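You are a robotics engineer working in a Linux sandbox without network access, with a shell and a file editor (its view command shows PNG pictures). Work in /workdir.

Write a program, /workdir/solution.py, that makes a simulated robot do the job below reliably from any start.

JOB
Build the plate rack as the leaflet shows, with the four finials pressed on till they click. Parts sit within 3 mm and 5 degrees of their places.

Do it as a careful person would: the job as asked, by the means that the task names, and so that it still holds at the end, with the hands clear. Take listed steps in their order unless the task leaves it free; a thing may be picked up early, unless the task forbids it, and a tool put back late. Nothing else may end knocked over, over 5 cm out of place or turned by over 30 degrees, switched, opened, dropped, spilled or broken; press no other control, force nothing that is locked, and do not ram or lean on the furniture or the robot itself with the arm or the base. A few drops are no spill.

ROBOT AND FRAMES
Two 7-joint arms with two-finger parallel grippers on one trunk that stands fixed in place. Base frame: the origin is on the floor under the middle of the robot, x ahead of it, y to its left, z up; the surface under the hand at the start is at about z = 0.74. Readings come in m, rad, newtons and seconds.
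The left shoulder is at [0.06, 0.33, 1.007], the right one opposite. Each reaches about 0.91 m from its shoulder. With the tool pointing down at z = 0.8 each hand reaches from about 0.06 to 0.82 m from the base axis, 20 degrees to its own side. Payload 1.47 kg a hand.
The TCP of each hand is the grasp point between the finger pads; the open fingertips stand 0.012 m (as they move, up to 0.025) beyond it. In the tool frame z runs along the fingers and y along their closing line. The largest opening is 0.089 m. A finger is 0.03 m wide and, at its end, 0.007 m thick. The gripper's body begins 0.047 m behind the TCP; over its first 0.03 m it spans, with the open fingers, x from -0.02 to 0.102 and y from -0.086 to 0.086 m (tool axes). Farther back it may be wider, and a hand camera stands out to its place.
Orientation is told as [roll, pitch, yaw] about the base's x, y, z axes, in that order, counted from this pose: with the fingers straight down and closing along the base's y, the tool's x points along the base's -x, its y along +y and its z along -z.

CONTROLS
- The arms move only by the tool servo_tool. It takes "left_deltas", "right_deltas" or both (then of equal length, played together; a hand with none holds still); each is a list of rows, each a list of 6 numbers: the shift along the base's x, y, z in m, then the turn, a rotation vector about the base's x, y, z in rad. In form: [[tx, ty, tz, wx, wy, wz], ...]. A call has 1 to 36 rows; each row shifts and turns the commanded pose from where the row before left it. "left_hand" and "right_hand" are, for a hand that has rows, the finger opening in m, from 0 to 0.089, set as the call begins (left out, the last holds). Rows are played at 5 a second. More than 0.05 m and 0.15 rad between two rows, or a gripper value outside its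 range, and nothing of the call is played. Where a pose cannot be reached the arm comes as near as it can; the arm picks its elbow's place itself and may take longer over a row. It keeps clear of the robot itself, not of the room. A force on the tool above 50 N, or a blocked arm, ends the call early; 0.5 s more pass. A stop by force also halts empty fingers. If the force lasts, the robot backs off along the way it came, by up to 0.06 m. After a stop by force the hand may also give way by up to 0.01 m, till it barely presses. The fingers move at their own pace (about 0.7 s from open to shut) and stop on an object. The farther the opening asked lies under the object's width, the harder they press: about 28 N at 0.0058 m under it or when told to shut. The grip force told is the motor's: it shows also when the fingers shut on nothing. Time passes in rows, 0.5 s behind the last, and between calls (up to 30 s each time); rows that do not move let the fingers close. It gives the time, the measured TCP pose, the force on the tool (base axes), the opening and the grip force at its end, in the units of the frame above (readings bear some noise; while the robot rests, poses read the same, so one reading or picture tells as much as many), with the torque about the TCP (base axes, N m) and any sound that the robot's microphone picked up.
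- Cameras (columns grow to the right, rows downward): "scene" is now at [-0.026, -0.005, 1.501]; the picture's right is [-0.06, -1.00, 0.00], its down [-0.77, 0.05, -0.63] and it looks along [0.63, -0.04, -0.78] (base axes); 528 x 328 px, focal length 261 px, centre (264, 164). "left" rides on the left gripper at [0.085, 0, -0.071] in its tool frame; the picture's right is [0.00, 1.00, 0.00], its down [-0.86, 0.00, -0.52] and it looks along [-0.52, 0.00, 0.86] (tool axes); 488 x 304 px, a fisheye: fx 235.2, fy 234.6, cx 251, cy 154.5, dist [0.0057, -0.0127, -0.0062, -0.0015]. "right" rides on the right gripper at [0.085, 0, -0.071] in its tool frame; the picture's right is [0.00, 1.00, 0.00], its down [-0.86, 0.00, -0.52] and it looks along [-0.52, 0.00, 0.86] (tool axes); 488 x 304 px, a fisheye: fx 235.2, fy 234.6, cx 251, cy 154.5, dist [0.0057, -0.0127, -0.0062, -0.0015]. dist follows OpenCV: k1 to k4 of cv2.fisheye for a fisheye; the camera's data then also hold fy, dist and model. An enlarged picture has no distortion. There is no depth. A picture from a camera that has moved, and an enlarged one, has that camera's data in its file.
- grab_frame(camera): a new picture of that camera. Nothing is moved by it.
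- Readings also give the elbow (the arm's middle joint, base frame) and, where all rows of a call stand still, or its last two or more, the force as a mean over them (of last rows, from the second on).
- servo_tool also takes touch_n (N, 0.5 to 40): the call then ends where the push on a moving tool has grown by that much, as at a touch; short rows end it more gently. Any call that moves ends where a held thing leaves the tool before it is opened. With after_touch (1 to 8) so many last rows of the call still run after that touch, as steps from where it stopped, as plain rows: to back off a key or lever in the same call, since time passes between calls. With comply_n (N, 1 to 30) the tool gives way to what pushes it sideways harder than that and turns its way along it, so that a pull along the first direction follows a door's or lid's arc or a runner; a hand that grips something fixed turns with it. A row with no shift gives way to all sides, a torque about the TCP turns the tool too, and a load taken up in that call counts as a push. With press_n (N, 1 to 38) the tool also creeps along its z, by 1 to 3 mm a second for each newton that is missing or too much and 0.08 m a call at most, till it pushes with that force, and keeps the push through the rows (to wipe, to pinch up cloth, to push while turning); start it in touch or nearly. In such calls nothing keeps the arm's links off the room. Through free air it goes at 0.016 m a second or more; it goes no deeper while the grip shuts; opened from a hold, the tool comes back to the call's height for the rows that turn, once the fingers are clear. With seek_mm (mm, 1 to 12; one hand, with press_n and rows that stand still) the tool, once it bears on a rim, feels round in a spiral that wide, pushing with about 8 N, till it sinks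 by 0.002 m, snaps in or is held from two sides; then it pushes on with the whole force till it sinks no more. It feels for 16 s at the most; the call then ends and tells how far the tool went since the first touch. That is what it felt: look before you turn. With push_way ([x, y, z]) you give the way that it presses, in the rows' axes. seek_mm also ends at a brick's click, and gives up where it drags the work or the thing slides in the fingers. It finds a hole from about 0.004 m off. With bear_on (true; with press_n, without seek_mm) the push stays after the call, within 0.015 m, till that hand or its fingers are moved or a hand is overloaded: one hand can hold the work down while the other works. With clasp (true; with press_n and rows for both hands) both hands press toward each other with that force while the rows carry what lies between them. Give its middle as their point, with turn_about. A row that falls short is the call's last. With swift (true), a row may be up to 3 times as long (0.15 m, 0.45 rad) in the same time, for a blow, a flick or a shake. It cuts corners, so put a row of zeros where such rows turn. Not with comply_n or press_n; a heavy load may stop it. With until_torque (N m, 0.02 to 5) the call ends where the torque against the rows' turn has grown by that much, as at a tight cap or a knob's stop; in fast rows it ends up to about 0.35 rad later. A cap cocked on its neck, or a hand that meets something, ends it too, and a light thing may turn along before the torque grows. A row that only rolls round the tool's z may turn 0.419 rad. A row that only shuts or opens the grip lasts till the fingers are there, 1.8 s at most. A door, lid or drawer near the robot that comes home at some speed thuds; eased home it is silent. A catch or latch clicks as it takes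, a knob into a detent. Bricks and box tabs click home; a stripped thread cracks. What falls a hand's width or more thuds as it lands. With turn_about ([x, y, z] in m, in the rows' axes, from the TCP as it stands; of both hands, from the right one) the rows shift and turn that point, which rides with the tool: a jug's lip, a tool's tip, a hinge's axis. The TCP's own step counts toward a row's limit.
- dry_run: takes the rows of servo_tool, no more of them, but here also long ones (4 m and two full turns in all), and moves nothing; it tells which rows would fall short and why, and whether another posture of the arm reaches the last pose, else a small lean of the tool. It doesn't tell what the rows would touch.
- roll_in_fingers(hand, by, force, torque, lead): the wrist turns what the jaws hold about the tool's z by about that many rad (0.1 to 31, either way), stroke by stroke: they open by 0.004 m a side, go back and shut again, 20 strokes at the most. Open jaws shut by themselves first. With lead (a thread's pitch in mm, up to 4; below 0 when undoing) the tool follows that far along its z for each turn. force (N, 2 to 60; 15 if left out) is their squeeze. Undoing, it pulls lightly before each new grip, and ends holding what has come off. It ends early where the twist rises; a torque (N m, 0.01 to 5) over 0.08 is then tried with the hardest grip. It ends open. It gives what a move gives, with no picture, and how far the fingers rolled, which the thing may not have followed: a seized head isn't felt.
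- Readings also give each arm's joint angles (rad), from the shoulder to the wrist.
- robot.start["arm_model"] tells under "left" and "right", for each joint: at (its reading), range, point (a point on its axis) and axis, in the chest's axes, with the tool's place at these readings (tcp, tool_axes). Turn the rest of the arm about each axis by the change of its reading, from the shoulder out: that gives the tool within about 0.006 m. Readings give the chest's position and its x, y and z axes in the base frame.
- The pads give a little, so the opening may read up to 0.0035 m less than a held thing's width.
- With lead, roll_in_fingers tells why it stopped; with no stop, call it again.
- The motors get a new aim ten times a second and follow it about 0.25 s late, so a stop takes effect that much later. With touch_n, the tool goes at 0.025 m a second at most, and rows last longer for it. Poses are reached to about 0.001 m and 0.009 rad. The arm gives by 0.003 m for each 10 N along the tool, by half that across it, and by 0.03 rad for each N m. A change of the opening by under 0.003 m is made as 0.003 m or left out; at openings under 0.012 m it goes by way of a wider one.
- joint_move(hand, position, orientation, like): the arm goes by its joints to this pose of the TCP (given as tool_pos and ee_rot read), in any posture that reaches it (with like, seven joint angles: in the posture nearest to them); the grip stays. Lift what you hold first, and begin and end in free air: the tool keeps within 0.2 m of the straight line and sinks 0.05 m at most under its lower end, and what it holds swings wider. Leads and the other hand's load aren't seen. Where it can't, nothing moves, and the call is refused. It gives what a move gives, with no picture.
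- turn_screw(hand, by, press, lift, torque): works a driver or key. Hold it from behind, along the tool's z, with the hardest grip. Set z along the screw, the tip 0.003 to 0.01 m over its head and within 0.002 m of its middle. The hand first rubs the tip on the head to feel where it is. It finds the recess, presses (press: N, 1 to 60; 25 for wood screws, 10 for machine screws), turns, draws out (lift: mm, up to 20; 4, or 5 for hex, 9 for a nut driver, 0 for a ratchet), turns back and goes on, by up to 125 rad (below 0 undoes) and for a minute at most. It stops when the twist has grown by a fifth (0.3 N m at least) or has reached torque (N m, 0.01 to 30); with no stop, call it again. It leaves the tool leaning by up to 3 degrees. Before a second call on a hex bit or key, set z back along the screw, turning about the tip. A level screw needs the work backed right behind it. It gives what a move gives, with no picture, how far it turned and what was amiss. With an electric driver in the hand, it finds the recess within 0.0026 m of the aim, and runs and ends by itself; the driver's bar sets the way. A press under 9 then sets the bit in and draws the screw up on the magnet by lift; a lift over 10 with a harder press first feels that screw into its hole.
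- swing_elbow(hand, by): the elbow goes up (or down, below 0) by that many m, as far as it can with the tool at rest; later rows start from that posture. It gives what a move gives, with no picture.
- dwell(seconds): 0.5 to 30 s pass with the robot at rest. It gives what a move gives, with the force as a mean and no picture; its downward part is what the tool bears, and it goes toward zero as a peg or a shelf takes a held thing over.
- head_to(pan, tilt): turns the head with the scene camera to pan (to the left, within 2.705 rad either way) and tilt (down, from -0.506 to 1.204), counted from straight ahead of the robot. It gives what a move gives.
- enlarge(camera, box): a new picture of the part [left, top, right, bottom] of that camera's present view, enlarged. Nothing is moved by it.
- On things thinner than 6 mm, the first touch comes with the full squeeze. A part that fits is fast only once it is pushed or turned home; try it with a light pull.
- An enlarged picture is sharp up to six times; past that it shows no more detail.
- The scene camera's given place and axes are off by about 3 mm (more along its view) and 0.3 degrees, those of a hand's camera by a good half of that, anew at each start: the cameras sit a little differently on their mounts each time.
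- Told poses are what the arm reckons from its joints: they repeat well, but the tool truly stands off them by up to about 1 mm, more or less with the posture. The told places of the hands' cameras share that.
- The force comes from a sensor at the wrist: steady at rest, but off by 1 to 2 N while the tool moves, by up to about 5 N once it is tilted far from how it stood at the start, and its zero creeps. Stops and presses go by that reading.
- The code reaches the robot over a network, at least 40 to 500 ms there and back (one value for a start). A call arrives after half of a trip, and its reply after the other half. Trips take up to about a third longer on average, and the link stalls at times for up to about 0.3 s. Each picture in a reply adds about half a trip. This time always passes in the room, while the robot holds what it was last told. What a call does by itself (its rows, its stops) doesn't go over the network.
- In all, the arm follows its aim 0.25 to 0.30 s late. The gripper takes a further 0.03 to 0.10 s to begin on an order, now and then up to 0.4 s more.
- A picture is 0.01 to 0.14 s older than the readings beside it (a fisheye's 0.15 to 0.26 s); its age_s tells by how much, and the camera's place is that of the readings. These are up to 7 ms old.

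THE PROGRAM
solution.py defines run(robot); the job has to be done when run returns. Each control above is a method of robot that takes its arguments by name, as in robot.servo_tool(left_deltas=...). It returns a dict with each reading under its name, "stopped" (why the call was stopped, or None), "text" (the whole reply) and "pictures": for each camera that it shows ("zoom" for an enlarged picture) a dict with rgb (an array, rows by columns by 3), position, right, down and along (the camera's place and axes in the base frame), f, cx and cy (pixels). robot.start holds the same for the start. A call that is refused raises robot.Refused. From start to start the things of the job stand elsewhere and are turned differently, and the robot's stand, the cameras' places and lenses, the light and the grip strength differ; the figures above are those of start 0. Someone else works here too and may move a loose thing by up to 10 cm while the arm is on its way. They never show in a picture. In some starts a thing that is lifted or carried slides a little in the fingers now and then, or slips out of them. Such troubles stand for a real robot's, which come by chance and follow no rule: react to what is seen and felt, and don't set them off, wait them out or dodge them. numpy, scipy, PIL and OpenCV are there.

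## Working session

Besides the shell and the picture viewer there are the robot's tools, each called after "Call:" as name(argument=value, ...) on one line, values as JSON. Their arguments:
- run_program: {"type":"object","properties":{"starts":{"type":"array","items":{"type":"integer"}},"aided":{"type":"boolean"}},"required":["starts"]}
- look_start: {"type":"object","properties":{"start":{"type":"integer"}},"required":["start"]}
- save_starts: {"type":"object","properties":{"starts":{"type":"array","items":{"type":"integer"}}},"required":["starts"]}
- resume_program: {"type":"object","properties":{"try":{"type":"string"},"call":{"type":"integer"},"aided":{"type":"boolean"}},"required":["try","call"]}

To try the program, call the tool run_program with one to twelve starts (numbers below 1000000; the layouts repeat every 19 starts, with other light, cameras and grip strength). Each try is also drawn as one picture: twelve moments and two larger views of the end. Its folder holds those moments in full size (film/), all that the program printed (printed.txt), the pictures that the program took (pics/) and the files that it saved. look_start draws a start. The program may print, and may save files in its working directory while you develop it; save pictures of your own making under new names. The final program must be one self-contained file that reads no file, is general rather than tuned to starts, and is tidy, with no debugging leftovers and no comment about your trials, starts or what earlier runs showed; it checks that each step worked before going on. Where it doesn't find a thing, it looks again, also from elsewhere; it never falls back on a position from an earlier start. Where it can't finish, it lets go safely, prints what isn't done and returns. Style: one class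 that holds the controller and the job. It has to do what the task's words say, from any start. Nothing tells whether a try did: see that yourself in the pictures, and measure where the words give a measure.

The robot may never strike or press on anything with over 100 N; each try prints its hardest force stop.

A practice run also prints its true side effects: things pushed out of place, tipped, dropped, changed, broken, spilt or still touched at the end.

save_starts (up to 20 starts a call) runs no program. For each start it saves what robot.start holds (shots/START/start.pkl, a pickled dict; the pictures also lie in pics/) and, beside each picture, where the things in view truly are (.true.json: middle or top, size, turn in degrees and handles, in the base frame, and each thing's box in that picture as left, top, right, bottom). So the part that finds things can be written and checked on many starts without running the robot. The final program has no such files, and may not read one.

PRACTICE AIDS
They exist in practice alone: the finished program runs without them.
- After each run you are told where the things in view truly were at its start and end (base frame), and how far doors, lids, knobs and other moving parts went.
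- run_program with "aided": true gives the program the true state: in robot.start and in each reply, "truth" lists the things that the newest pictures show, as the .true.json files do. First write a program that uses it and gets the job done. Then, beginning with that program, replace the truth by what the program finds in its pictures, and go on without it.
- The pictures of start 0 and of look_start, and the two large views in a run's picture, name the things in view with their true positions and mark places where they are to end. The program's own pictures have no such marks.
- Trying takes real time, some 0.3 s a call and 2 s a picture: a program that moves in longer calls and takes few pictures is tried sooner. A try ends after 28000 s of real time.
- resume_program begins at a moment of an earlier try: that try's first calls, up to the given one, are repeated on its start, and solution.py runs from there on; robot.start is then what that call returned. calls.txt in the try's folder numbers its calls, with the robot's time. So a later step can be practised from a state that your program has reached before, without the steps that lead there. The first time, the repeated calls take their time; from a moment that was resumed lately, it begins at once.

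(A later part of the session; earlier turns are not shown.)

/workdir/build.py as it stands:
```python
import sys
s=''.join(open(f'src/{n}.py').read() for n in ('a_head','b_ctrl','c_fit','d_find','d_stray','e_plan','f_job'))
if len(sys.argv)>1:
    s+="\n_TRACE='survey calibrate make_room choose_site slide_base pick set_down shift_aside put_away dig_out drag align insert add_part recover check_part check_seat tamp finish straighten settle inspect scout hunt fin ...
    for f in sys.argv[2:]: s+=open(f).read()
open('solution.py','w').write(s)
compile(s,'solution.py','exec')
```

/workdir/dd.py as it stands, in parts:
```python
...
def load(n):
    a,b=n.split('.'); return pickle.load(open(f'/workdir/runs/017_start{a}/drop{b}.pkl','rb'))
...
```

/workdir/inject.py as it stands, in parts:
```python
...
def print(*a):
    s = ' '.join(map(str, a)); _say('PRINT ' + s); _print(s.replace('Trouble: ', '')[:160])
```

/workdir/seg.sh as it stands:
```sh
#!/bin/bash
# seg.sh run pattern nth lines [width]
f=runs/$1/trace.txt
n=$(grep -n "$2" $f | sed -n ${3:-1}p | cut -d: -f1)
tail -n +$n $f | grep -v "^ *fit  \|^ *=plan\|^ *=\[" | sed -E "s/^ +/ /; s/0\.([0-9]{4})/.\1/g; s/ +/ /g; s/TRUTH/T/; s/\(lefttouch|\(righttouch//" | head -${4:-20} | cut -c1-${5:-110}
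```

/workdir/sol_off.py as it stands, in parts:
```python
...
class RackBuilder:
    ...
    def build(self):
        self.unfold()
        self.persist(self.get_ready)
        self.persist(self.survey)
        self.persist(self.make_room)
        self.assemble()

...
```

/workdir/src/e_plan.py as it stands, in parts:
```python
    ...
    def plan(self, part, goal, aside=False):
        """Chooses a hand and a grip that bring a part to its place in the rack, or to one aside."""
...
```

Call:
run_program(starts=[0,1,2,3,4,5,9,11], aided=true)

```text
start 0: the program ran to its end; ended at 695 s after 298 calls; force stops 0; side effects: pr dowel7 is still touched; picture: runs/019_start0/film.png
truly, at the start (base frame, m): plate rack base middle [0.694, 0.003, 0.751], turned -89.0 degrees; corner post middle [0.703, 0.369, 0.818], turned -90.0 degrees; corner post middle [0.703, 0.323, 0.818], turned -90.0 degrees; corner post middle [0.703, 0.277, 0.818], turned -90.0 degrees; corner post middle [0.703, 0.231, 0.818], turned -90.0 degrees; dowel middle [0.655, 0.369, 0.804], turned -90.0 degrees; dowel middle [0.655, 0.323, 0.804], turned -90.0 degrees; dowel middle [0.655, 0.277, 0.804], turned -90.0 degrees; dowel middle [0.655, 0.231, 0.804], turned -90.0 degrees; dowel middle [0.607, 0.369, 0.804], turned -90.0 degrees; dowel middle [0.607, 0.323, 0.804], turned -90.0 degrees; dowel middle [0.607, 0.277, 0.804], turned -90.0 degrees; dowel middle [0.607, 0.231, 0.804], turned -90.0 degrees; drilled top rail middle [0.715, -0.223, 0.76], turned 0.0 degrees; walnut cap strip middle [0.717, -0.327, 0.756], turned 1.0 degrees; drilled top rail middle [0.715, -0.281, 0.76], turned 0.0 degrees
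truly, at the end (base frame, m): plate rack base middle [0.634, 0.003, 0.751], turned -90.0 degrees; corner post middle [0.584, 0.127, 0.814], turned -115.0 degrees; corner post middle [0.585, -0.123, 0.814], turned -130.0 degrees; corner post middle [0.683, 0.128, 0.814], turned -102.0 degrees; corner post middle [0.685, -0.122, 0.814], turned -124.0 degrees; dowel middle [0.655, 0.369, 0.804], turned -90.0 degrees; dowel middle [0.655, 0.323, 0.804], turned -90.0 degrees; dowel middle [0.655, 0.277, 0.804], turned -90.0 degrees; dowel middle [0.655, 0.231, 0.804], turned -90.0 degrees; dowel middle [0.607, 0.369, 0.804], turned -90.0 degrees; dowel middle [0.607, 0.323, 0.804], turned -90.0 degrees; dowel middle [0.678, -0.045, 0.979], turned -115.0 degrees; dowel middle [0.581, 0.076, 0.768], turned -24.0 degrees; drilled top rail middle [0.684, 0.003, 0.855], turned 90.0 degrees; walnut cap strip middle [0.717, -0.327, 0.756], turned 1.0 degrees; drilled top rail middle [0.584, 0.003, 0.855], turned 90.0 degrees
INJ rail.
a dowel is not where it was seen.
INJ dowel.
there is no free way for the left hand.
there is no free way for the right hand.
there is no free way for the left hand.
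GAVE UP dowel the same step failed again and again
the left hand did not reach its place.
the left hand did not reach its place.
the left hand did not reach its place.
the left hand did not reach its place.
the left hand did not reach its place.
GAVE UP dowel the same step failed again and again
real 1009 cpu 229

start 1: the program ran to its end; ended at 3993 s after 1958 calls; force stops 0; side effects: pr finial3 on the floor; picture: runs/019_start1/film.png
truly, at the start (base frame, m): plate rack base middle [0.724, 0.144, 0.751], turned 93.0 degrees; corner post middle [0.703, 0.519, 0.818], turned -90.0 degrees; corner post middle [0.703, 0.473, 0.818], turned -90.0 degrees; corner post middle [0.703, 0.427, 0.818], turned -90.0 degrees; corner post middle [0.703, 0.381, 0.818], turned -90.0 degrees; dowel middle [0.655, 0.519, 0.804], turned -90.0 degrees; dowel middle [0.655, 0.473, 0.804], turned -90.0 degrees; dowel middle [0.655, 0.427, 0.804], turned -90.0 degrees; dowel middle [0.655, 0.381, 0.804], turned -90.0 degrees; dowel middle [0.607, 0.519, 0.804], turned -90.0 degrees; dowel middle [0.607, 0.473, 0.804], turned -90.0 degrees; dowel middle [0.607, 0.427, 0.804], turned -90.0 degrees; dowel middle [0.607, 0.381, 0.804], turned -90.0 degrees; drilled top rail middle [0.737, -0.091, 0.76], turned -170.0 degrees; walnut cap strip middle [0.751, -0.187, 0.756], turned 4.0 degrees; drilled top rail middle [0.646, -0.311, 0.748], turned 174.0 degrees
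truly, at the end (base frame, m): plate rack base middle [0.547, 0.132, 0.751], turned 93.0 degrees; corner post middle [0.504, 0.005, 0.814], turned 20.0 degrees; corner post middle [0.49, 0.254, 0.814], turned -66.0 degrees; corner post middle [0.591, 0.26, 0.814], turned -121.0 degrees; corner post middle [0.604, 0.01, 0.814], turned -121.0 degrees; dowel middle [0.493, 0.204, 0.805], turned -121.0 degrees; dowel middle [0.496, 0.154, 0.805], turned -124.0 degrees; dowel middle [0.499, 0.104, 0.805], turned -127.0 degrees; dowel middle [0.501, 0.054, 0.805], turned -129.0 degrees; dowel middle [0.593, 0.209, 0.805], turned -118.0 degrees; dowel middle [0.596, 0.16, 0.805], turned -121.0 degrees; dowel middle [0.599, 0.109, 0.806], turned -112.0 degrees; dowel middle [0.602, 0.06, 0.805], turned -122.0 degrees; drilled top rail middle [0.497, 0.129, 0.855], turned -87.0 degrees; walnut cap strip middle [0.497, 0.13, 0.867], turned 93.0 degrees; drilled top rail middle [0.598, 0.134, 0.855], turned -87.0 degrees
INJ post.
INJ post.
INJ post.
INJ post.
INJ post.
the dowel does not sit in its place.
the left hand did not reach its place.
a dowel is not where it was seen.
INJ dowel.
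a strip is not where it was seen.
INJ finial.
a finial is nowhere to be seen.
a finial is nowhere to be seen.
a finial is nowhere to be seen.
a finial is nowhere to be seen.
GAVE UP finial the same step failed again and again
INJ finial.
a finial is nowhere to be seen.
a finial is nowhere to be seen.
a finial is nowhere to be seen.
a finial is nowhere to be seen.
GAVE UP finial the same step failed again and again
real 5374 cpu 538

start 2: the program ran to its end; ended at 348 s after 175 calls; force stops 0; side effects: none; picture: runs/019_start2/film.png
truly, at the start (base frame, m): plate rack base middle [0.664, -0.046, 0.751], turned 83.0 degrees; corner post middle [0.603, 0.319, 0.818], turned -90.0 degrees; corner post middle [0.603, 0.273, 0.818], turned -90.0 degrees; corner post middle [0.603, 0.227, 0.818], turned -90.0 degrees; corner post middle [0.603, 0.181, 0.818], turned -90.0 degrees; dowel middle [0.555, 0.319, 0.804], turned -90.0 degrees; dowel middle [0.555, 0.273, 0.804], turned -90.0 degrees; dowel middle [0.555, 0.227, 0.804], turned -90.0 degrees; dowel middle [0.555, 0.181, 0.804], turned -90.0 degrees; dowel middle [0.507, 0.319, 0.804], turned -90.0 degrees; dowel middle [0.507, 0.273, 0.804], turned -90.0 degrees; dowel middle [0.507, 0.227, 0.804], turned -90.0 degrees; dowel middle [0.507, 0.181, 0.804], turned -90.0 degrees; drilled top rail middle [0.417, -0.236, 0.748], turned 81.0 degrees; walnut cap strip middle [0.615, -0.389, 0.756], turned 0.0 degrees; drilled top rail middle [0.615, -0.331, 0.76], turned 0.0 degrees
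truly, at the end (base frame, m): plate rack base middle [0.622, -0.022, 0.751], turned 83.0 degrees; corner post middle [0.603, 0.319, 0.818], turned -90.0 degrees; corner post middle [0.603, 0.273, 0.818], turned -90.0 degrees; corner post middle [0.272, -0.239, 0.806], turned -14.0 degrees; corner post middle [0.656, -0.152, 0.814], turned -117.0 degrees; dowel middle [0.555, 0.319, 0.804], turned -90.0 degrees; dowel middle [0.555, 0.273, 0.804], turned -90.0 degrees; dowel middle [0.555, 0.227, 0.804], turned -90.0 degrees; dowel middle [0.555, 0.181, 0.804], turned -90.0 degrees; dowel middle [0.507, 0.319, 0.804], turned -90.0 degrees; dowel middle [0.507, 0.273, 0.804], turned -90.0 degrees; dowel middle [0.507, 0.227, 0.804], turned -90.0 degrees; dowel middle [0.507, 0.181, 0.804], turned -90.0 degrees; drilled top rail middle [0.417, -0.236, 0.748], turned 81.0 degrees; walnut cap strip middle [0.615, -0.389, 0.756], turned 0.0 degrees; drilled top rail middle [0.615, -0.331, 0.76], turned 0.0 degrees
INJ post.
INJ post.
the right hand did not reach its place.
the left hand did not reach its place.
the left hand did not reach its place.
GAVE UP post the same step failed again and again
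real 487 cpu 68

start 3: the program ran to its end; ended at 1128 s after 401 calls; force stops 0; side effects: none; picture: runs/019_start3/film.png
truly, at the start (base frame, m): plate rack base middle [0.591, -0.078, 0.751], turned 90.0 degrees; corner post middle [0.603, 0.319, 0.818], turned -90.0 degrees; corner post middle [0.603, 0.273, 0.818], turned -90.0 degrees; corner post middle [0.603, 0.227, 0.818], turned -90.0 degrees; corner post middle [0.603, 0.181, 0.818], turned -90.0 degrees; dowel middle [0.555, 0.319, 0.804], turned -90.0 degrees; dowel middle [0.555, 0.273, 0.804], turned -90.0 degrees; dowel middle [0.555, 0.227, 0.804], turned -90.0 degrees; dowel middle [0.555, 0.181, 0.804], turned -90.0 degrees; dowel middle [0.507, 0.319, 0.804], turned -90.0 degrees; dowel middle [0.507, 0.273, 0.804], turned -90.0 degrees; dowel middle [0.507, 0.227, 0.804], turned -90.0 degrees; dowel middle [0.507, 0.181, 0.804], turned -90.0 degrees; drilled top rail middle [0.615, -0.273, 0.76], turned 0.0 degrees; walnut cap strip middle [0.576, -0.395, 0.756], turned 2.0 degrees; drilled top rail middle [0.615, -0.331, 0.76], turned 0.0 degrees
truly, at the end (base frame, m): plate rack base middle [0.566, -0.067, 0.751], turned 90.0 degrees; corner post middle [0.603, 0.319, 0.818], turned -90.0 degrees; corner post middle [0.603, 0.273, 0.818], turned -90.0 degrees; corner post middle [0.603, 0.227, 0.818], turned -90.0 degrees; corner post middle [0.766, -0.167, 0.752], turned 176.0 degrees; dowel middle [0.555, 0.319, 0.804], turned -90.0 degrees; dowel middle [0.555, 0.273, 0.804], turned -90.0 degrees; dowel middle [0.555, 0.227, 0.804], turned -90.0 degrees; dowel middle [0.555, 0.181, 0.804], turned -90.0 degrees; dowel middle [0.507, 0.319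, 0.804], turned -90.0 degrees; dowel middle [0.507, 0.273, 0.804], turned -90.0 degrees; dowel middle [0.507, 0.227, 0.804], turned -90.0 degrees; dowel middle [0.507, 0.181, 0.804], turned -90.0 degrees; drilled top rail middle [0.615, -0.273, 0.76], turned 0.0 degrees; walnut cap strip middle [0.576, -0.395, 0.756], turned 2.0 degrees; drilled top rail middle [0.615, -0.331, 0.76], turned 0.0 degrees
INJ post.
a post is nowhere to be seen.
a post is nowhere to be seen.
a post is nowhere to be seen.
a post is nowhere to be seen.
GAVE UP post the same step failed again and again
real 1222 cpu 166

start 4: the program ran to its end; ended at 328 s after 179 calls; force stops 0; side effects: none; picture: runs/019_start4/film.png
truly, at the start (base frame, m): plate rack base middle [0.689, 0.109, 0.751], turned 88.0 degrees; corner post middle [0.703, 0.469, 0.818], turned -90.0 degrees; corner post middle [0.703, 0.423, 0.818], turned -90.0 degrees; corner post middle [0.703, 0.377, 0.818], turned -90.0 degrees; corner post middle [0.703, 0.331, 0.818], turned -90.0 degrees; dowel middle [0.655, 0.469, 0.804], turned -90.0 degrees; dowel middle [0.655, 0.423, 0.804], turned -90.0 degrees; dowel middle [0.655, 0.377, 0.804], turned -90.0 degrees; dowel middle [0.655, 0.331, 0.804], turned -90.0 degrees; dowel middle [0.607, 0.469, 0.804], turned -90.0 degrees; dowel middle [0.607, 0.423, 0.804], turned -90.0 degrees; dowel middle [0.607, 0.377, 0.804], turned -90.0 degrees; dowel middle [0.607, 0.331, 0.804], turned -90.0 degrees; drilled top rail middle [0.715, -0.123, 0.76], turned 0.0 degrees; walnut cap strip middle [0.815, -0.203, 0.755], turned 11.0 degrees; drilled top rail middle [0.674, -0.074, 0.748], turned 1.0 degrees
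truly, at the end (base frame, m): plate rack base middle [0.571, 0.11, 0.751], turned 86.0 degrees; corner post middle [0.917, 0.354, 0.752], turned 175.0 degrees; corner post middle [0.511, -0.011, 0.814], turned -135.0 degrees; corner post middle [0.63, 0.231, 0.814], turned -104.0 degrees; corner post middle [0.611, -0.019, 0.814], turned -122.0 degrees; dowel middle [0.655, 0.469, 0.804], turned -90.0 degrees; dowel middle [0.65, 0.428, 0.804], turned -91.0 degrees; dowel middle [0.651, 0.372, 0.804], turned -90.0 degrees; dowel middle [0.655, 0.331, 0.804], turned -90.0 degrees; dowel middle [0.607, 0.469, 0.804], turned -90.0 degrees; dowel middle [0.607, 0.423, 0.804], turned -90.0 degrees; dowel middle [0.607, 0.377, 0.804], turned -90.0 degrees; dowel middle [0.607, 0.331, 0.804], turned -90.0 degrees; drilled top rail middle [0.715, -0.123, 0.76], turned 0.0 degrees; walnut cap strip middle [0.815, -0.203, 0.755], turned 11.0 degrees; drilled top rail middle [0.674, -0.074, 0.748], turned 1.0 degrees
INJ post.
no hand gets at a post.
no hand gets at a post.
no hand gets at a post.
no hand gets at a post.
GAVE UP post the same step failed again and again
real 470 cpu 66

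start 5: the program ran to its end; ended at 3015 s after 1344 calls; force stops 0; side effects: pr dowel6 is still touched; picture: runs/019_start5/film.png
truly, at the start (base frame, m): plate rack base middle [0.69, 0.111, 0.751], turned -78.0 degrees; corner post middle [0.653, 0.469, 0.818], turned -90.0 degrees; corner post middle [0.653, 0.423, 0.818], turned -90.0 degrees; corner post middle [0.653, 0.377, 0.818], turned -90.0 degrees; corner post middle [0.653, 0.331, 0.818], turned -90.0 degrees; dowel middle [0.605, 0.469, 0.804], turned -90.0 degrees; dowel middle [0.605, 0.423, 0.804], turned -90.0 degrees; dowel middle [0.605, 0.377, 0.804], turned -90.0 degrees; dowel middle [0.605, 0.331, 0.804], turned -90.0 degrees; dowel middle [0.557, 0.469, 0.804], turned -90.0 degrees; dowel middle [0.557, 0.423, 0.804], turned -90.0 degrees; dowel middle [0.557, 0.377, 0.804], turned -90.0 degrees; dowel middle [0.557, 0.331, 0.804], turned -90.0 degrees; drilled top rail middle [0.665, -0.123, 0.76], turned 0.0 degrees; walnut cap strip middle [0.663, -0.234, 0.756], turned 1.0 degrees; drilled top rail middle [0.665, -0.181, 0.76], turned 0.0 degrees
truly, at the end (base frame, m): plate rack base middle [0.555, 0.08, 0.751], turned -78.0 degrees; corner post middle [0.48, 0.192, 0.814], turned -121.0 degrees; corner post middle [0.532, -0.052, 0.814], turned -138.0 degrees; corner post middle [0.623, -0.066, 1.0], turned -72.0 degrees; corner post middle [0.631, -0.031, 0.814], turned -122.0 degrees; dowel middle [0.605, 0.469, 0.804], turned -90.0 degrees; dowel middle [0.599, 0.115, 0.805], turned -121.0 degrees; dowel middle [0.6, 0.336, 0.804], turned -102.0 degrees; dowel middle [0.272, 0.561, 0.746], turned 50.0 degrees; dowel middle [0.523, -0.004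, 0.956], turned 64.0 degrees; dowel middle [0.513, 0.003, 1.084], turned -165.0 degrees; dowel middle [0.478, 0.019, 1.12], turned -167.0 degrees; drilled top rail middle [0.51, 0.005, 1.029], turned -34.0 degrees; walnut cap strip middle [0.663, -0.234, 0.756], turned 1.0 degrees; drilled top rail middle [0.506, 0.069, 0.855], turned 102.0 degrees; walnut cap strip middle [0.666, -0.31, 0.756], turned -9.0 degrees
INJ post.
INJ rail.
a rail is not where it was seen.
INJ dowel.
the left hand did not reach its place.
the left arm was stopped: stopped in row 3 (left hand): the arm was blocked (hand on the other arm); the commanded pose is now the measured one.
a dowel is nowhere to be seen.
a dowel is nowhere to be seen.
GAVE UP dowel the same step failed again and again
INJ dowel.
the dowel in the hand and the rack cannot be made out.
the left hand did not reach its place.
the left hand did not reach its place.
a dowel slipped out of the fingers.
GAVE UP dowel the same step failed again and again
INJ dowel.
a dowel is nowhere to be seen.
a dowel is nowhere to be seen.
a dowel is nowhere to be seen.
a dowel is nowhere to be seen.
GAVE UP dowel the same step failed again and again
INJ dowel.
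the fingers met something on their way to a dowel.
the fingers met something on their way to a dowel.
the fingers met something on their way to a dowel.
the dowel in the hand and the rack cannot be made out.
GAVE UP dowel the same step failed again and again
real 3273 cpu 362

start 9: the program ran to its end; ended at 550 s after 268 calls; force stops 0; side effects: none; picture: runs/019_start9/film.png
truly, at the start (base frame, m): plate rack base middle [0.751, 0.117, 0.751], turned -88.0 degrees; corner post middle [0.753, 0.469, 0.818], turned -90.0 degrees; corner post middle [0.753, 0.423, 0.818], turned -90.0 degrees; corner post middle [0.753, 0.377, 0.818], turned -90.0 degrees; corner post middle [0.753, 0.331, 0.818], turned -90.0 degrees; dowel middle [0.705, 0.469, 0.804], turned -90.0 degrees; dowel middle [0.705, 0.423, 0.804], turned -90.0 degrees; dowel middle [0.705, 0.377, 0.804], turned -90.0 degrees; dowel middle [0.705, 0.331, 0.804], turned -90.0 degrees; dowel middle [0.657, 0.469, 0.804], turned -90.0 degrees; dowel middle [0.657, 0.423, 0.804], turned -90.0 degrees; dowel middle [0.657, 0.377, 0.804], turned -90.0 degrees; dowel middle [0.657, 0.331, 0.804], turned -90.0 degrees; drilled top rail middle [0.781, -0.107, 0.76], turned 167.0 degrees; walnut cap strip middle [0.768, -0.247, 0.756], turned -1.0 degrees; drilled top rail middle [0.765, -0.181, 0.76], turned 0.0 degrees
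truly, at the end (base frame, m): plate rack base middle [0.56, 0.104, 0.751], turned -88.0 degrees; corner post middle [0.505, 0.227, 0.814], turned -114.0 degrees; corner post middle [0.515, -0.024, 0.814], turned -136.0 degrees; corner post middle [0.604, 0.23, 0.814], turned -105.0 degrees; corner post middle [0.615, -0.019, 0.814], turned -121.0 degrees; dowel middle [0.705, 0.469, 0.804], turned -90.0 degrees; dowel middle [0.705, 0.423, 0.804], turned -90.0 degrees; dowel middle [0.705, 0.377, 0.804], turned -90.0 degrees; dowel middle [0.705, 0.331, 0.804], turned -90.0 degrees; dowel middle [0.657, 0.469, 0.804], turned -90.0 degrees; dowel middle [0.657, 0.423, 0.804], turned -90.0 degrees; dowel middle [0.657, 0.377, 0.804], turned -90.0 degrees; dowel middle [0.657, 0.331, 0.804], turned -90.0 degrees; drilled top rail middle [0.783, -0.1, 0.76], turned 171.0 degrees; walnut cap strip middle [0.768, -0.247, 0.756], turned -1.0 degrees; drilled top rail middle [0.771, -0.132, 0.766], turned -10.0 degrees
INJ rail.
the fingers met something on their way to a rail.
the fingers met something on their way to a rail.
the fingers met something on their way to a rail.
the fingers met something on their way to a rail.
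the fingers met something on their way to a rail.
GAVE UP rail the same step failed again and again
real 715 cpu 85

start 11: the program ran to its end; ended at 578 s after 242 calls; force stops 0; side effects: pr dowel4 is still touched; picture: runs/019_start11/film.png
truly, at the start (base frame, m): plate rack base middle [0.714, 0.164, 0.751], turned 93.0 degrees; corner post middle [0.653, 0.519, 0.818], turned -90.0 degrees; corner post middle [0.653, 0.473, 0.818], turned -90.0 degrees; corner post middle [0.653, 0.427, 0.818], turned -90.0 degrees; corner post middle [0.653, 0.381, 0.818], turned -90.0 degrees; dowel middle [0.605, 0.519, 0.804], turned -90.0 degrees; dowel middle [0.605, 0.473, 0.804], turned -90.0 degrees; dowel middle [0.605, 0.427, 0.804], turned -90.0 degrees; dowel middle [0.605, 0.381, 0.804], turned -90.0 degrees; dowel middle [0.557, 0.519, 0.804], turned -90.0 degrees; dowel middle [0.557, 0.473, 0.804], turned -90.0 degrees; dowel middle [0.557, 0.427, 0.804], turned -90.0 degrees; dowel middle [0.557, 0.381, 0.804], turned -90.0 degrees; drilled top rail middle [0.665, -0.073, 0.76], turned 0.0 degrees; walnut cap strip middle [0.665, -0.189, 0.756], turned 0.0 degrees; drilled top rail middle [0.665, -0.131, 0.76], turned 0.0 degrees
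truly, at the end (base frame, m): plate rack base middle [0.551, 0.123, 0.751], turned 94.0 degrees; corner post middle [0.653, 0.519, 0.818], turned -90.0 degrees; corner post middle [0.653, 0.473, 0.818], turned -90.0 degrees; corner post middle [0.627, 0.28, 0.752], turned 2.0 degrees; corner post middle [0.609, 0.002, 0.814], turned -144.0 degrees; dowel middle [0.605, 0.519, 0.804], turned -90.0 degrees; dowel middle [0.605, 0.473, 0.804], turned -90.0 degrees; dowel middle [0.605, 0.427, 0.804], turned -90.0 degrees; dowel middle [0.605, 0.381, 0.804], turned -90.0 degrees; dowel middle [0.557, 0.519, 0.804], turned -90.0 degrees; dowel middle [0.557, 0.473, 0.804], turned -90.0 degrees; dowel middle [0.557, 0.427, 0.804], turned -90.0 degrees; dowel middle [0.557, 0.381, 0.804], turned -90.0 degrees; drilled top rail middle [0.665, -0.073, 0.76], turned 0.0 degrees; walnut cap strip middle [0.665, -0.189, 0.756], turned 0.0 degrees; drilled top rail middle [0.665, -0.131, 0.76], turned 0.0 degrees
INJ post.
INJ post.
the fingers met something on their way to a post.
the fingers met something on their way to a post.
the fingers met something on their way to a post.
the fingers met something on their way to a post.
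GAVE UP post the same step failed again and again
real 716 cpu 117
```

```bash
cd /workdir
cat > ev.sh <<'EOF'
#!/bin/bash
# ev.sh run from-pattern nth lines : event-level trace (no moves, no fits)
f=runs/$1/trace.txt
n=$(grep -n "$2" $f | sed -n ${3:-1}p | cut -d: -f1)
tail -n +$n $f | grep -v "^ *fit  \|^ *fit ov\|^ *#\|^ *=\[\|^ *=(\|WORD\|  things\|^ *survey\|^ *add_part\|=True\|^ *scout\|^ *find_stray\|^ *check_part\|^ *align" | sed -E "s/^ +/ /; s/0\.([0-9]{3})[0-9]/.\1/g; s/ +/ /g; s/TRUTH/T/; s/take=\[[^]]*\]//; s/ t=[0-9]+//" | head -${4:-20} | cut -c1-${5:-130}
EOF
chmod +x ev.sh; ./seg.sh 019_start2 "PRINT Trouble: INJ" 2 200 125 | grep -v "^ T \|scout\|find_stray\|things" | tail -32
```

```text
 #146 r n7 [.6645 -.0126 .9677 h-65.7 t22.1] F[ 0.2 -1.2 -0.5] o.0125 
 survey t=305
 #147 r n20 [.2507 -.5601 1.0511 h-28.7 t0.0] F[-0.2 -0.8 0. ] o.0125 
 put_away t=309
 set_down [.2708 -.2400 .7398 y0.0 l0.0] t=309
 #155 r n17 [.2660 -.2222 .8935 h-70.7 t62.8] F[-1. -0.1 0.4] o.0125 
 WORD stopped in row 10 (right hand): the force on the tool changed by as much as was asked; the commanded pose now lies on t
 #156 r n12 T2.5 [.2661 -.2224 .8686 h-70.7 t62.9] F[-0.9 -0.2 1.4] o.0125 STOP 10  
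 #157 r n1 [.2661 -.2223 .8686 h-70.7 t62.9] F[-0.9 -0.1 0.7] o.0225 
 #158 r n8 [.2584 -.2013 .9103 h-70.7 t62.9] F[-1.1 -0.1 0.6] o.0225 
 check_part right post@[.2708 -.2400 .7398 y0.0 l0.0] t=326
 fit ov025 post q0.72 n147 d[ 0.7 -0. -0. -0. -0. -0. ]
add_part post t=326
 pick post@[.2715 -.2400 .7398 y-0.0 l0.0] [.6883 .0957 .7478 y83.0 l0.0] plan(left c=0.22 o=0.033 w=0.013 take=[-.0014 .0037
 #160 l n23 [.2612 .1120 .9790 h-26.6 t11.1] F[0.6 0.1 0.4] o.0328 left hand out of reach, approached as far as the arm can: 
 #161 l n11 [.2621 .0877 .9758 h-29.5 t11.8] F[ 0. -0.5 -0.4] o.0328 left hand out of reach, approached as far as the arm can
 #162 l n11 [.2619 .0878 .9755 h-29.5 t11.7] F[ 0.1 -0.1 -0.2] o.0328 left hand out of reach, approached as far as the arm ca
PRINT Trouble: the left hand did not reach its place.
recover t=331
 #163 l n7 [.2620 .0881 .9808 h-29.5 t11.7] F[ 0.4 -0.7 -0.3] o.0328 left hand out of reach, approached as far as the arm can
 #164 l n6 [.2620 .0871 1.0252 h-29.6 t11.6] F[ 0.4 -0.2 -0.3] o.0328 
 survey t=334
 #165 l n14 [.2495 .5598 1.0493 h28.5 t0.1] F[ 0.4 -0.7 -0.2] o.0328 
add_part post t=338
 pick post@[.2715 -.2400 .7398 y-0.0 l0.0] [.6884 .0957 .7478 y83.0 l0.0] plan(left c=0.59 o=0.033 w=0.013 take=[-.0014 .0037
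 #173 l n23 [.2620 .0867 .9762 h-29.9 t11.8] F[-0.1 -0.3 -0.3] o.0328 left hand out of reach, approached as far as the arm ca
 #174 l n11 [.2622 .0869 .9762 h-29.8 t11.9] F[-0.1 -0.2 -0.4] o.0328 left hand out of reach, approached as far as the arm ca
 #175 l n11 [.2623 .0868 .9762 h-29.8 t11.9] F[-0.2 -0.2 -0.4] o.0328 left hand out of reach, approached as far as the arm ca
PRINT Trouble: the left hand did not reach its place.
PRINT GAVE UP post the same step failed again and again
GAVEUP
PRINT real 487 cpu 68
```

```bash
cd /workdir && grep -h "out of reach\|robot itself\|blocked" runs/019_*/trace.txt | sed -E 's/.*o0\.[0-9]+ //; s/[0-9]+\.[0-9]+/N/g; s/row [0-9]+/row/; s/left|right/X/g' | sort | uniq -c | sort -rn | head; for s in 0 1 2 5; do echo == $s; grep "out of reach\|blocked" runs/019_start$s/trace.txt | sed -E 's/^ +//; s/F\[.*o0/ o/; s/0\.([0-9]{3})[0-9]/.\1/g; s/hand out of reach, approached as far as the arm can//' | cut -c1-150 | awk 'NR<=7'; done
```

```text
     14  X hand out of reach, approached as far as the arm can: row (row 1: joint 1 at its end (1 is at the shoulder); short by N m and N rad)
      5  X hand out of reach, approached as far as the arm can: row (row 1: the arm would meet the other arm; short by N m and N rad)
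      4  X hand out of reach, approached as far as the arm can: row (row 1: the arm is stretched; short by N m and N rad)
      2  X hand out of reach, approached as far as the arm can: row (row 5: the arm is stretched; short by N m and N rad)
      1 STOP 3 (X hand): the arm was blocked (hand on the other arm) X hand out of reach, approached as far as the arm can: row (row 2: the arm would meet the other arm; short by N m and N rad)
      1 PRINT Trouble: the X arm was stopped: stopped in row (X hand): the arm was blocked (hand on the other arm); the commanded pose is now the measured one.
      1  X hand out of reach, approached as far as the arm can: row (row 8: the arm is stretched; short by N m and N rad)
      1  X hand out of reach, approached as far as the arm can: row (row 1: the arm is stretched; short by N m and N rad) heard: thud
      1  X hand out of reach, approached as far as the arm can: row (row 13: the arm would meet the other arm; short by N m and N rad)
      1  X hand out of reach, approached as far as the arm can: row (row 12: the arm would meet the other arm; short by N m and N rad)
== 0
#284 l n15  [.677 -.046 1.0174 h-30.9 t20.6]  o.0128  left : row 12 (row 12: joint 1 at its end (1 is at the shoulder); short by 0.025 m and 0.035 rad
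#285 l n3  [.678 -.049 1.0166 h-30.8 t20.6]  o.0128  left : row 1 (row 1: joint 1 at its end (1 is at the shoulder); short by 0.026 m and 0.035 rad)
#286 l n3  [.678 -.049 1.0166 h-30.9 t20.6]  o.0128  left : row 1 (row 1: joint 1 at its end (1 is at the shoulder); short by 0.025 m and 0.035 rad)
#287 l n7  [.678 -.048 1.0201 h-30.8 t20.6]  o.0128  left : row 1 (row 1: joint 1 at its end (1 is at the shoulder); short by 0.006 m and 0.0 rad)
#288 l n6  [.677 -.048 1.0231 h-30.8 t20.6]  o.0128  left : row 1 (row 1: joint 1 at its end (1 is at the shoulder); short by 0.009 m and 0.0 rad)
#289 l n6  [.676 -.047 1.0260 h-30.9 t20.6]  o.0128  left : row 1 (row 1: joint 1 at its end (1 is at the shoulder); short by 0.008 m and 0.0 rad)
#290 l n7  [.677 -.046 1.0295 h-30.8 t21.2]  o.0128  left : row 1 (row 1: joint 1 at its end (1 is at the shoulder); short by 0.006 m and 0.0 rad)
== 1
#554 l n28  [.699 .076 .868 h21.8 t8.1]  o.0124  left : row 8 (row 8: the arm is stretched; short by 0.004 m and 0.052 rad)
#555 l n19  [.699 .076 .868 h21.8 t8.0]  o.0124  left : row 1 (row 1: the arm is stretched; short by 0.006 m and 0.087 rad)
#556 l n19  [.699 .075 .868 h22.3 t8.6]  o.0124  left : row 1 (row 1: the arm is stretched; short by 0.006 m and 0.087 rad)
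== 2
#110 r n6  [.671 .068 .930 h-71.3 t29.7]  o.0125  right : row 5 (row 5: the arm is stretched; short by 0.002 m and 0.087 rad)
#111 r n4  [.670 .069 .930 h-70.9 t29.2]  o.0245  right : row 1 (row 1: the arm is stretched; short by 0.002 m and 0.087 rad) heard: thud
#143 r n33  [.688 -.001 .917 h-67.1 t23.3]  o.0125  right : row 5 (row 5: the arm is stretched; short by 0.003 m and 0.07 rad)
#144 r n28  [.688 -.001 .917 h-66.2 t22.6]  o.0125  right : row 1 (row 1: the arm is stretched; short by 0.003 m and 0.07 rad)
#145 r n27  [.686 -.001 .916 h-65.7 t22.1]  o.0125  right : row 1 (row 1: the arm is stretched; short by 0.003 m and 0.087 rad)
#160 l n23  [.261 .112 .979 h-26.6 t11.1]  o.0328  left : row 12 (row 12: the arm would meet the other arm; short by 0.006 m and 0.017 rad)
#161 l n11  [.262 .087 .975 h-29.5 t11.8]  o.0328  left : row 1 (row 1: the arm would meet the other arm; short by 0.015 m and 0.035 rad)
== 5
WORD stopped in row 3 (left hand): the arm was blocked (hand on the other arm); the commanded pose is now the measured one
#465 l n5  [.265 -.524 1.0660 h-76.5 t61.6]  o.0888 STOP 3 (left hand): the arm was blocked (hand on the other arm) left : row 2 (row 2: the arm would
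PRINT Trouble: the left arm was stopped: stopped in row 3 (left hand): the arm was blocked (hand on the other arm); the commanded pose is now the meas
```

```bash
cd /workdir && ./seg.sh 019_start2 "PRINT Trouble: INJ" 2 200 150 | grep -v "^ T \|scout\|find_stray\|things" | grep -n "pick" | head -2; ./seg.sh 019_start2 "PRINT Trouble: INJ" 2 200 130 | grep -v "^ T \|scout\|find_stray\|things" | tail -47 | head -15; head -c 600 runs/019_start2/calls.txt; python3 -c "
import pickle; s=pickle.load(open('/workdir/shots/0/start.pkl','rb')); m=s['arm_model']['left']
for k,v in m.items(): print(k,v)
"
```

```text
25: pick post@[.6545 .1182 .7731 y18.3 l90.0] [.6883 .0957 .7478 y83.0 l0.0] plan(right c=2.73 o=0.033 w=0.013 take=[.0105 .0162 .1274 h-122.9 t63.0]) t=
54: pick post@[.2715 -.2400 .7398 y-0.0 l0.0] [.6883 .0957 .7478 y83.0 l0.0] plan(left c=0.22 o=0.033 w=0.013 take=[-.0014 .0037 .1364 h-69.6 t20.1]) t=3
 #135 l n20 [.2492 .5610 1.0493 h28.9 t0.3] F[ 0.1 -0.2 -0.2] o.0887 
 #136 r n23 [.6957 -.0030 .8430 h-71.6 t27.2] F[ 0.1 -1.4 0.1] o.0328 
 check_part right post@[.6545 .1182 .7731 y18.3 l90.0] t=292
 fit ov024 post q0.89 n208 d[-0.2 -0.1 0. -0. -0. -0.9]
 #139 r n2 [.6952 -.0034 .8328 h-71.6 t27.2] F[ 0.1 -1.2 0.2] o.0328 
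 #140 r n11 T3.5 [.6949 -.0032 .7919 h-71.6 t27.2] F[ 0.1 -1.2 0.1] o.0328 
 #141 r n1 [.6950 -.0032 .7919 h-71.6 t27.2] F[ 0.2 -1.2 0.2] o.0125 
 #142 r n5 [.6954 -.0030 .8277 h-71.6 t27.2] F[ 0.3 -1.1 -0.4] o.0125 
 insert (.1250,-.0500,.0080) t=299
 align (.1250,-.0500,.0080) t=299
 #143 r n33 [.6882 -.0012 .9177 h-67.1 t23.3] F[-0.1 -0.8 -0.4] o.0125 right hand out of reach, approached as far as the arm can: 
 #144 r n28 [.6881 -.0013 .9179 h-66.2 t22.6] F[ 0.2 -0.8 -0.5] o.0125 right hand out of reach, approached as far as the arm can: 
 #145 r n27 [.6869 -.0010 .9163 h-65.7 t22.1] F[ 0.2 -1.1 -0.4] o.0125 right hand out of reach, approached as far as the arm can: 
PRINT Trouble: the right hand did not reach its place.
recover t=303
1 3.4 s joint_move
2 7.3 s joint_move
3 8.5 s head_to
4 9.6 s dwell
5 9.7 s grab_frame
6 9.9 s enlarge
7 10.1 s enlarge
8 10.2 s enlarge
9 10.4 s enlarge
10 10.6 s enlarge
11 10.7 s enlarge
12 25.6 s enlarge
13 30.4 s servo_tool
14 30.5 s enlarge
15 33.4 s servo_tool
16 33.5 s enlarge
17 36.4 s servo_tool
18 37.6 s servo_tool
19 37.8 s enlarge
20 42.7 s servo_tool
21 47.5 s servo_tool
22 47.6 s enlarge
23 50.7 s servo_tool
24 50.8 s enlarge
25 53.9 s servo_tool
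26 54.0 s enlarge
27 59.1 s servo_tool
28 59.2 s grab_frame
29 59.4 s enlarge
30 59.6 s enlarge
31 59.7 s enlarge
32 59.9 s enlarge
33at [-0.75084, -0.24592, -0.05533, 2.23036, -0.01466, 1.15646, 2.34328]
range [[-3.05433, 3.05433], [-2.02458, 2.05949], [-3.05433, 3.05433], [-0.05236, 3.15905], [-3.05433, 3.05433], [-1.65806, 3.10669], [-3.05433, 3.05433]]
point [[0.06, 0.33, 0.0], [0.06, 0.33, 0.0], [0.0079, 0.2813, 0.2842], [0.0431, 0.3182, 0.2969], [0.2828, 0.5659, 0.2301], [0.2828, 0.5659, 0.2301], [0.3358, 0.6204, 0.1331]]
axis [[0.0, 0.0, -1.0], [-0.6823, 0.7311, 0.0], [0.1779, 0.166, -0.9699], [-0.7204, 0.6935, -0.0134], [-0.6388, -0.6558, 0.4023], [-0.7163, 0.6978, 0.0], [-0.0002, -0.0002, 1.0]]
slides [False, False, False, False, False, False, False]
tcp [0.3359, 0.6204, -0.0167]
tool_axes [[-1.0, -0.0002, -0.0002], [-0.0002, 1.0, 0.0002], [0.0002, 0.0002, -1.0]]
```

```bash
cd /workdir && wc -l src/*.py && ls
```

```text
   436 src/a_head.py
   178 src/b_ctrl.py
   189 src/c_fit.py
   262 src/d_find.py
   192 src/d_stray.py
   272 src/e_plan.py
   507 src/f_job.py
    95 src/z_dev.py
  2131 total
build.py
data
dcol.py
dd.py
dpl.py
drop.py
dshow.py
dst.py
dst2.py
dstat.py
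dv.py
dv2.py
e1.py
e2.py
e3.py
e4.py
ed1.py
ed2.py
ed3.py
ed4.py
ed5.py
ev.sh
forces.py
inject.py
kin.py
l1.txt
l2.txt
lib0.py
m.png
m0.png
m1.png
m2.png
mkres.py
mock.py
mont.py
o0.png
o9.png
pics
pre.sh
rep.py
runs
seg.sh
shots
show.py
sol_off.py
solution.py
src
src_bak_ctx5
start0
t1.py
t2.py
t3.py
t4.py
t5.py
t6.py
tr.sh
vt.py
```

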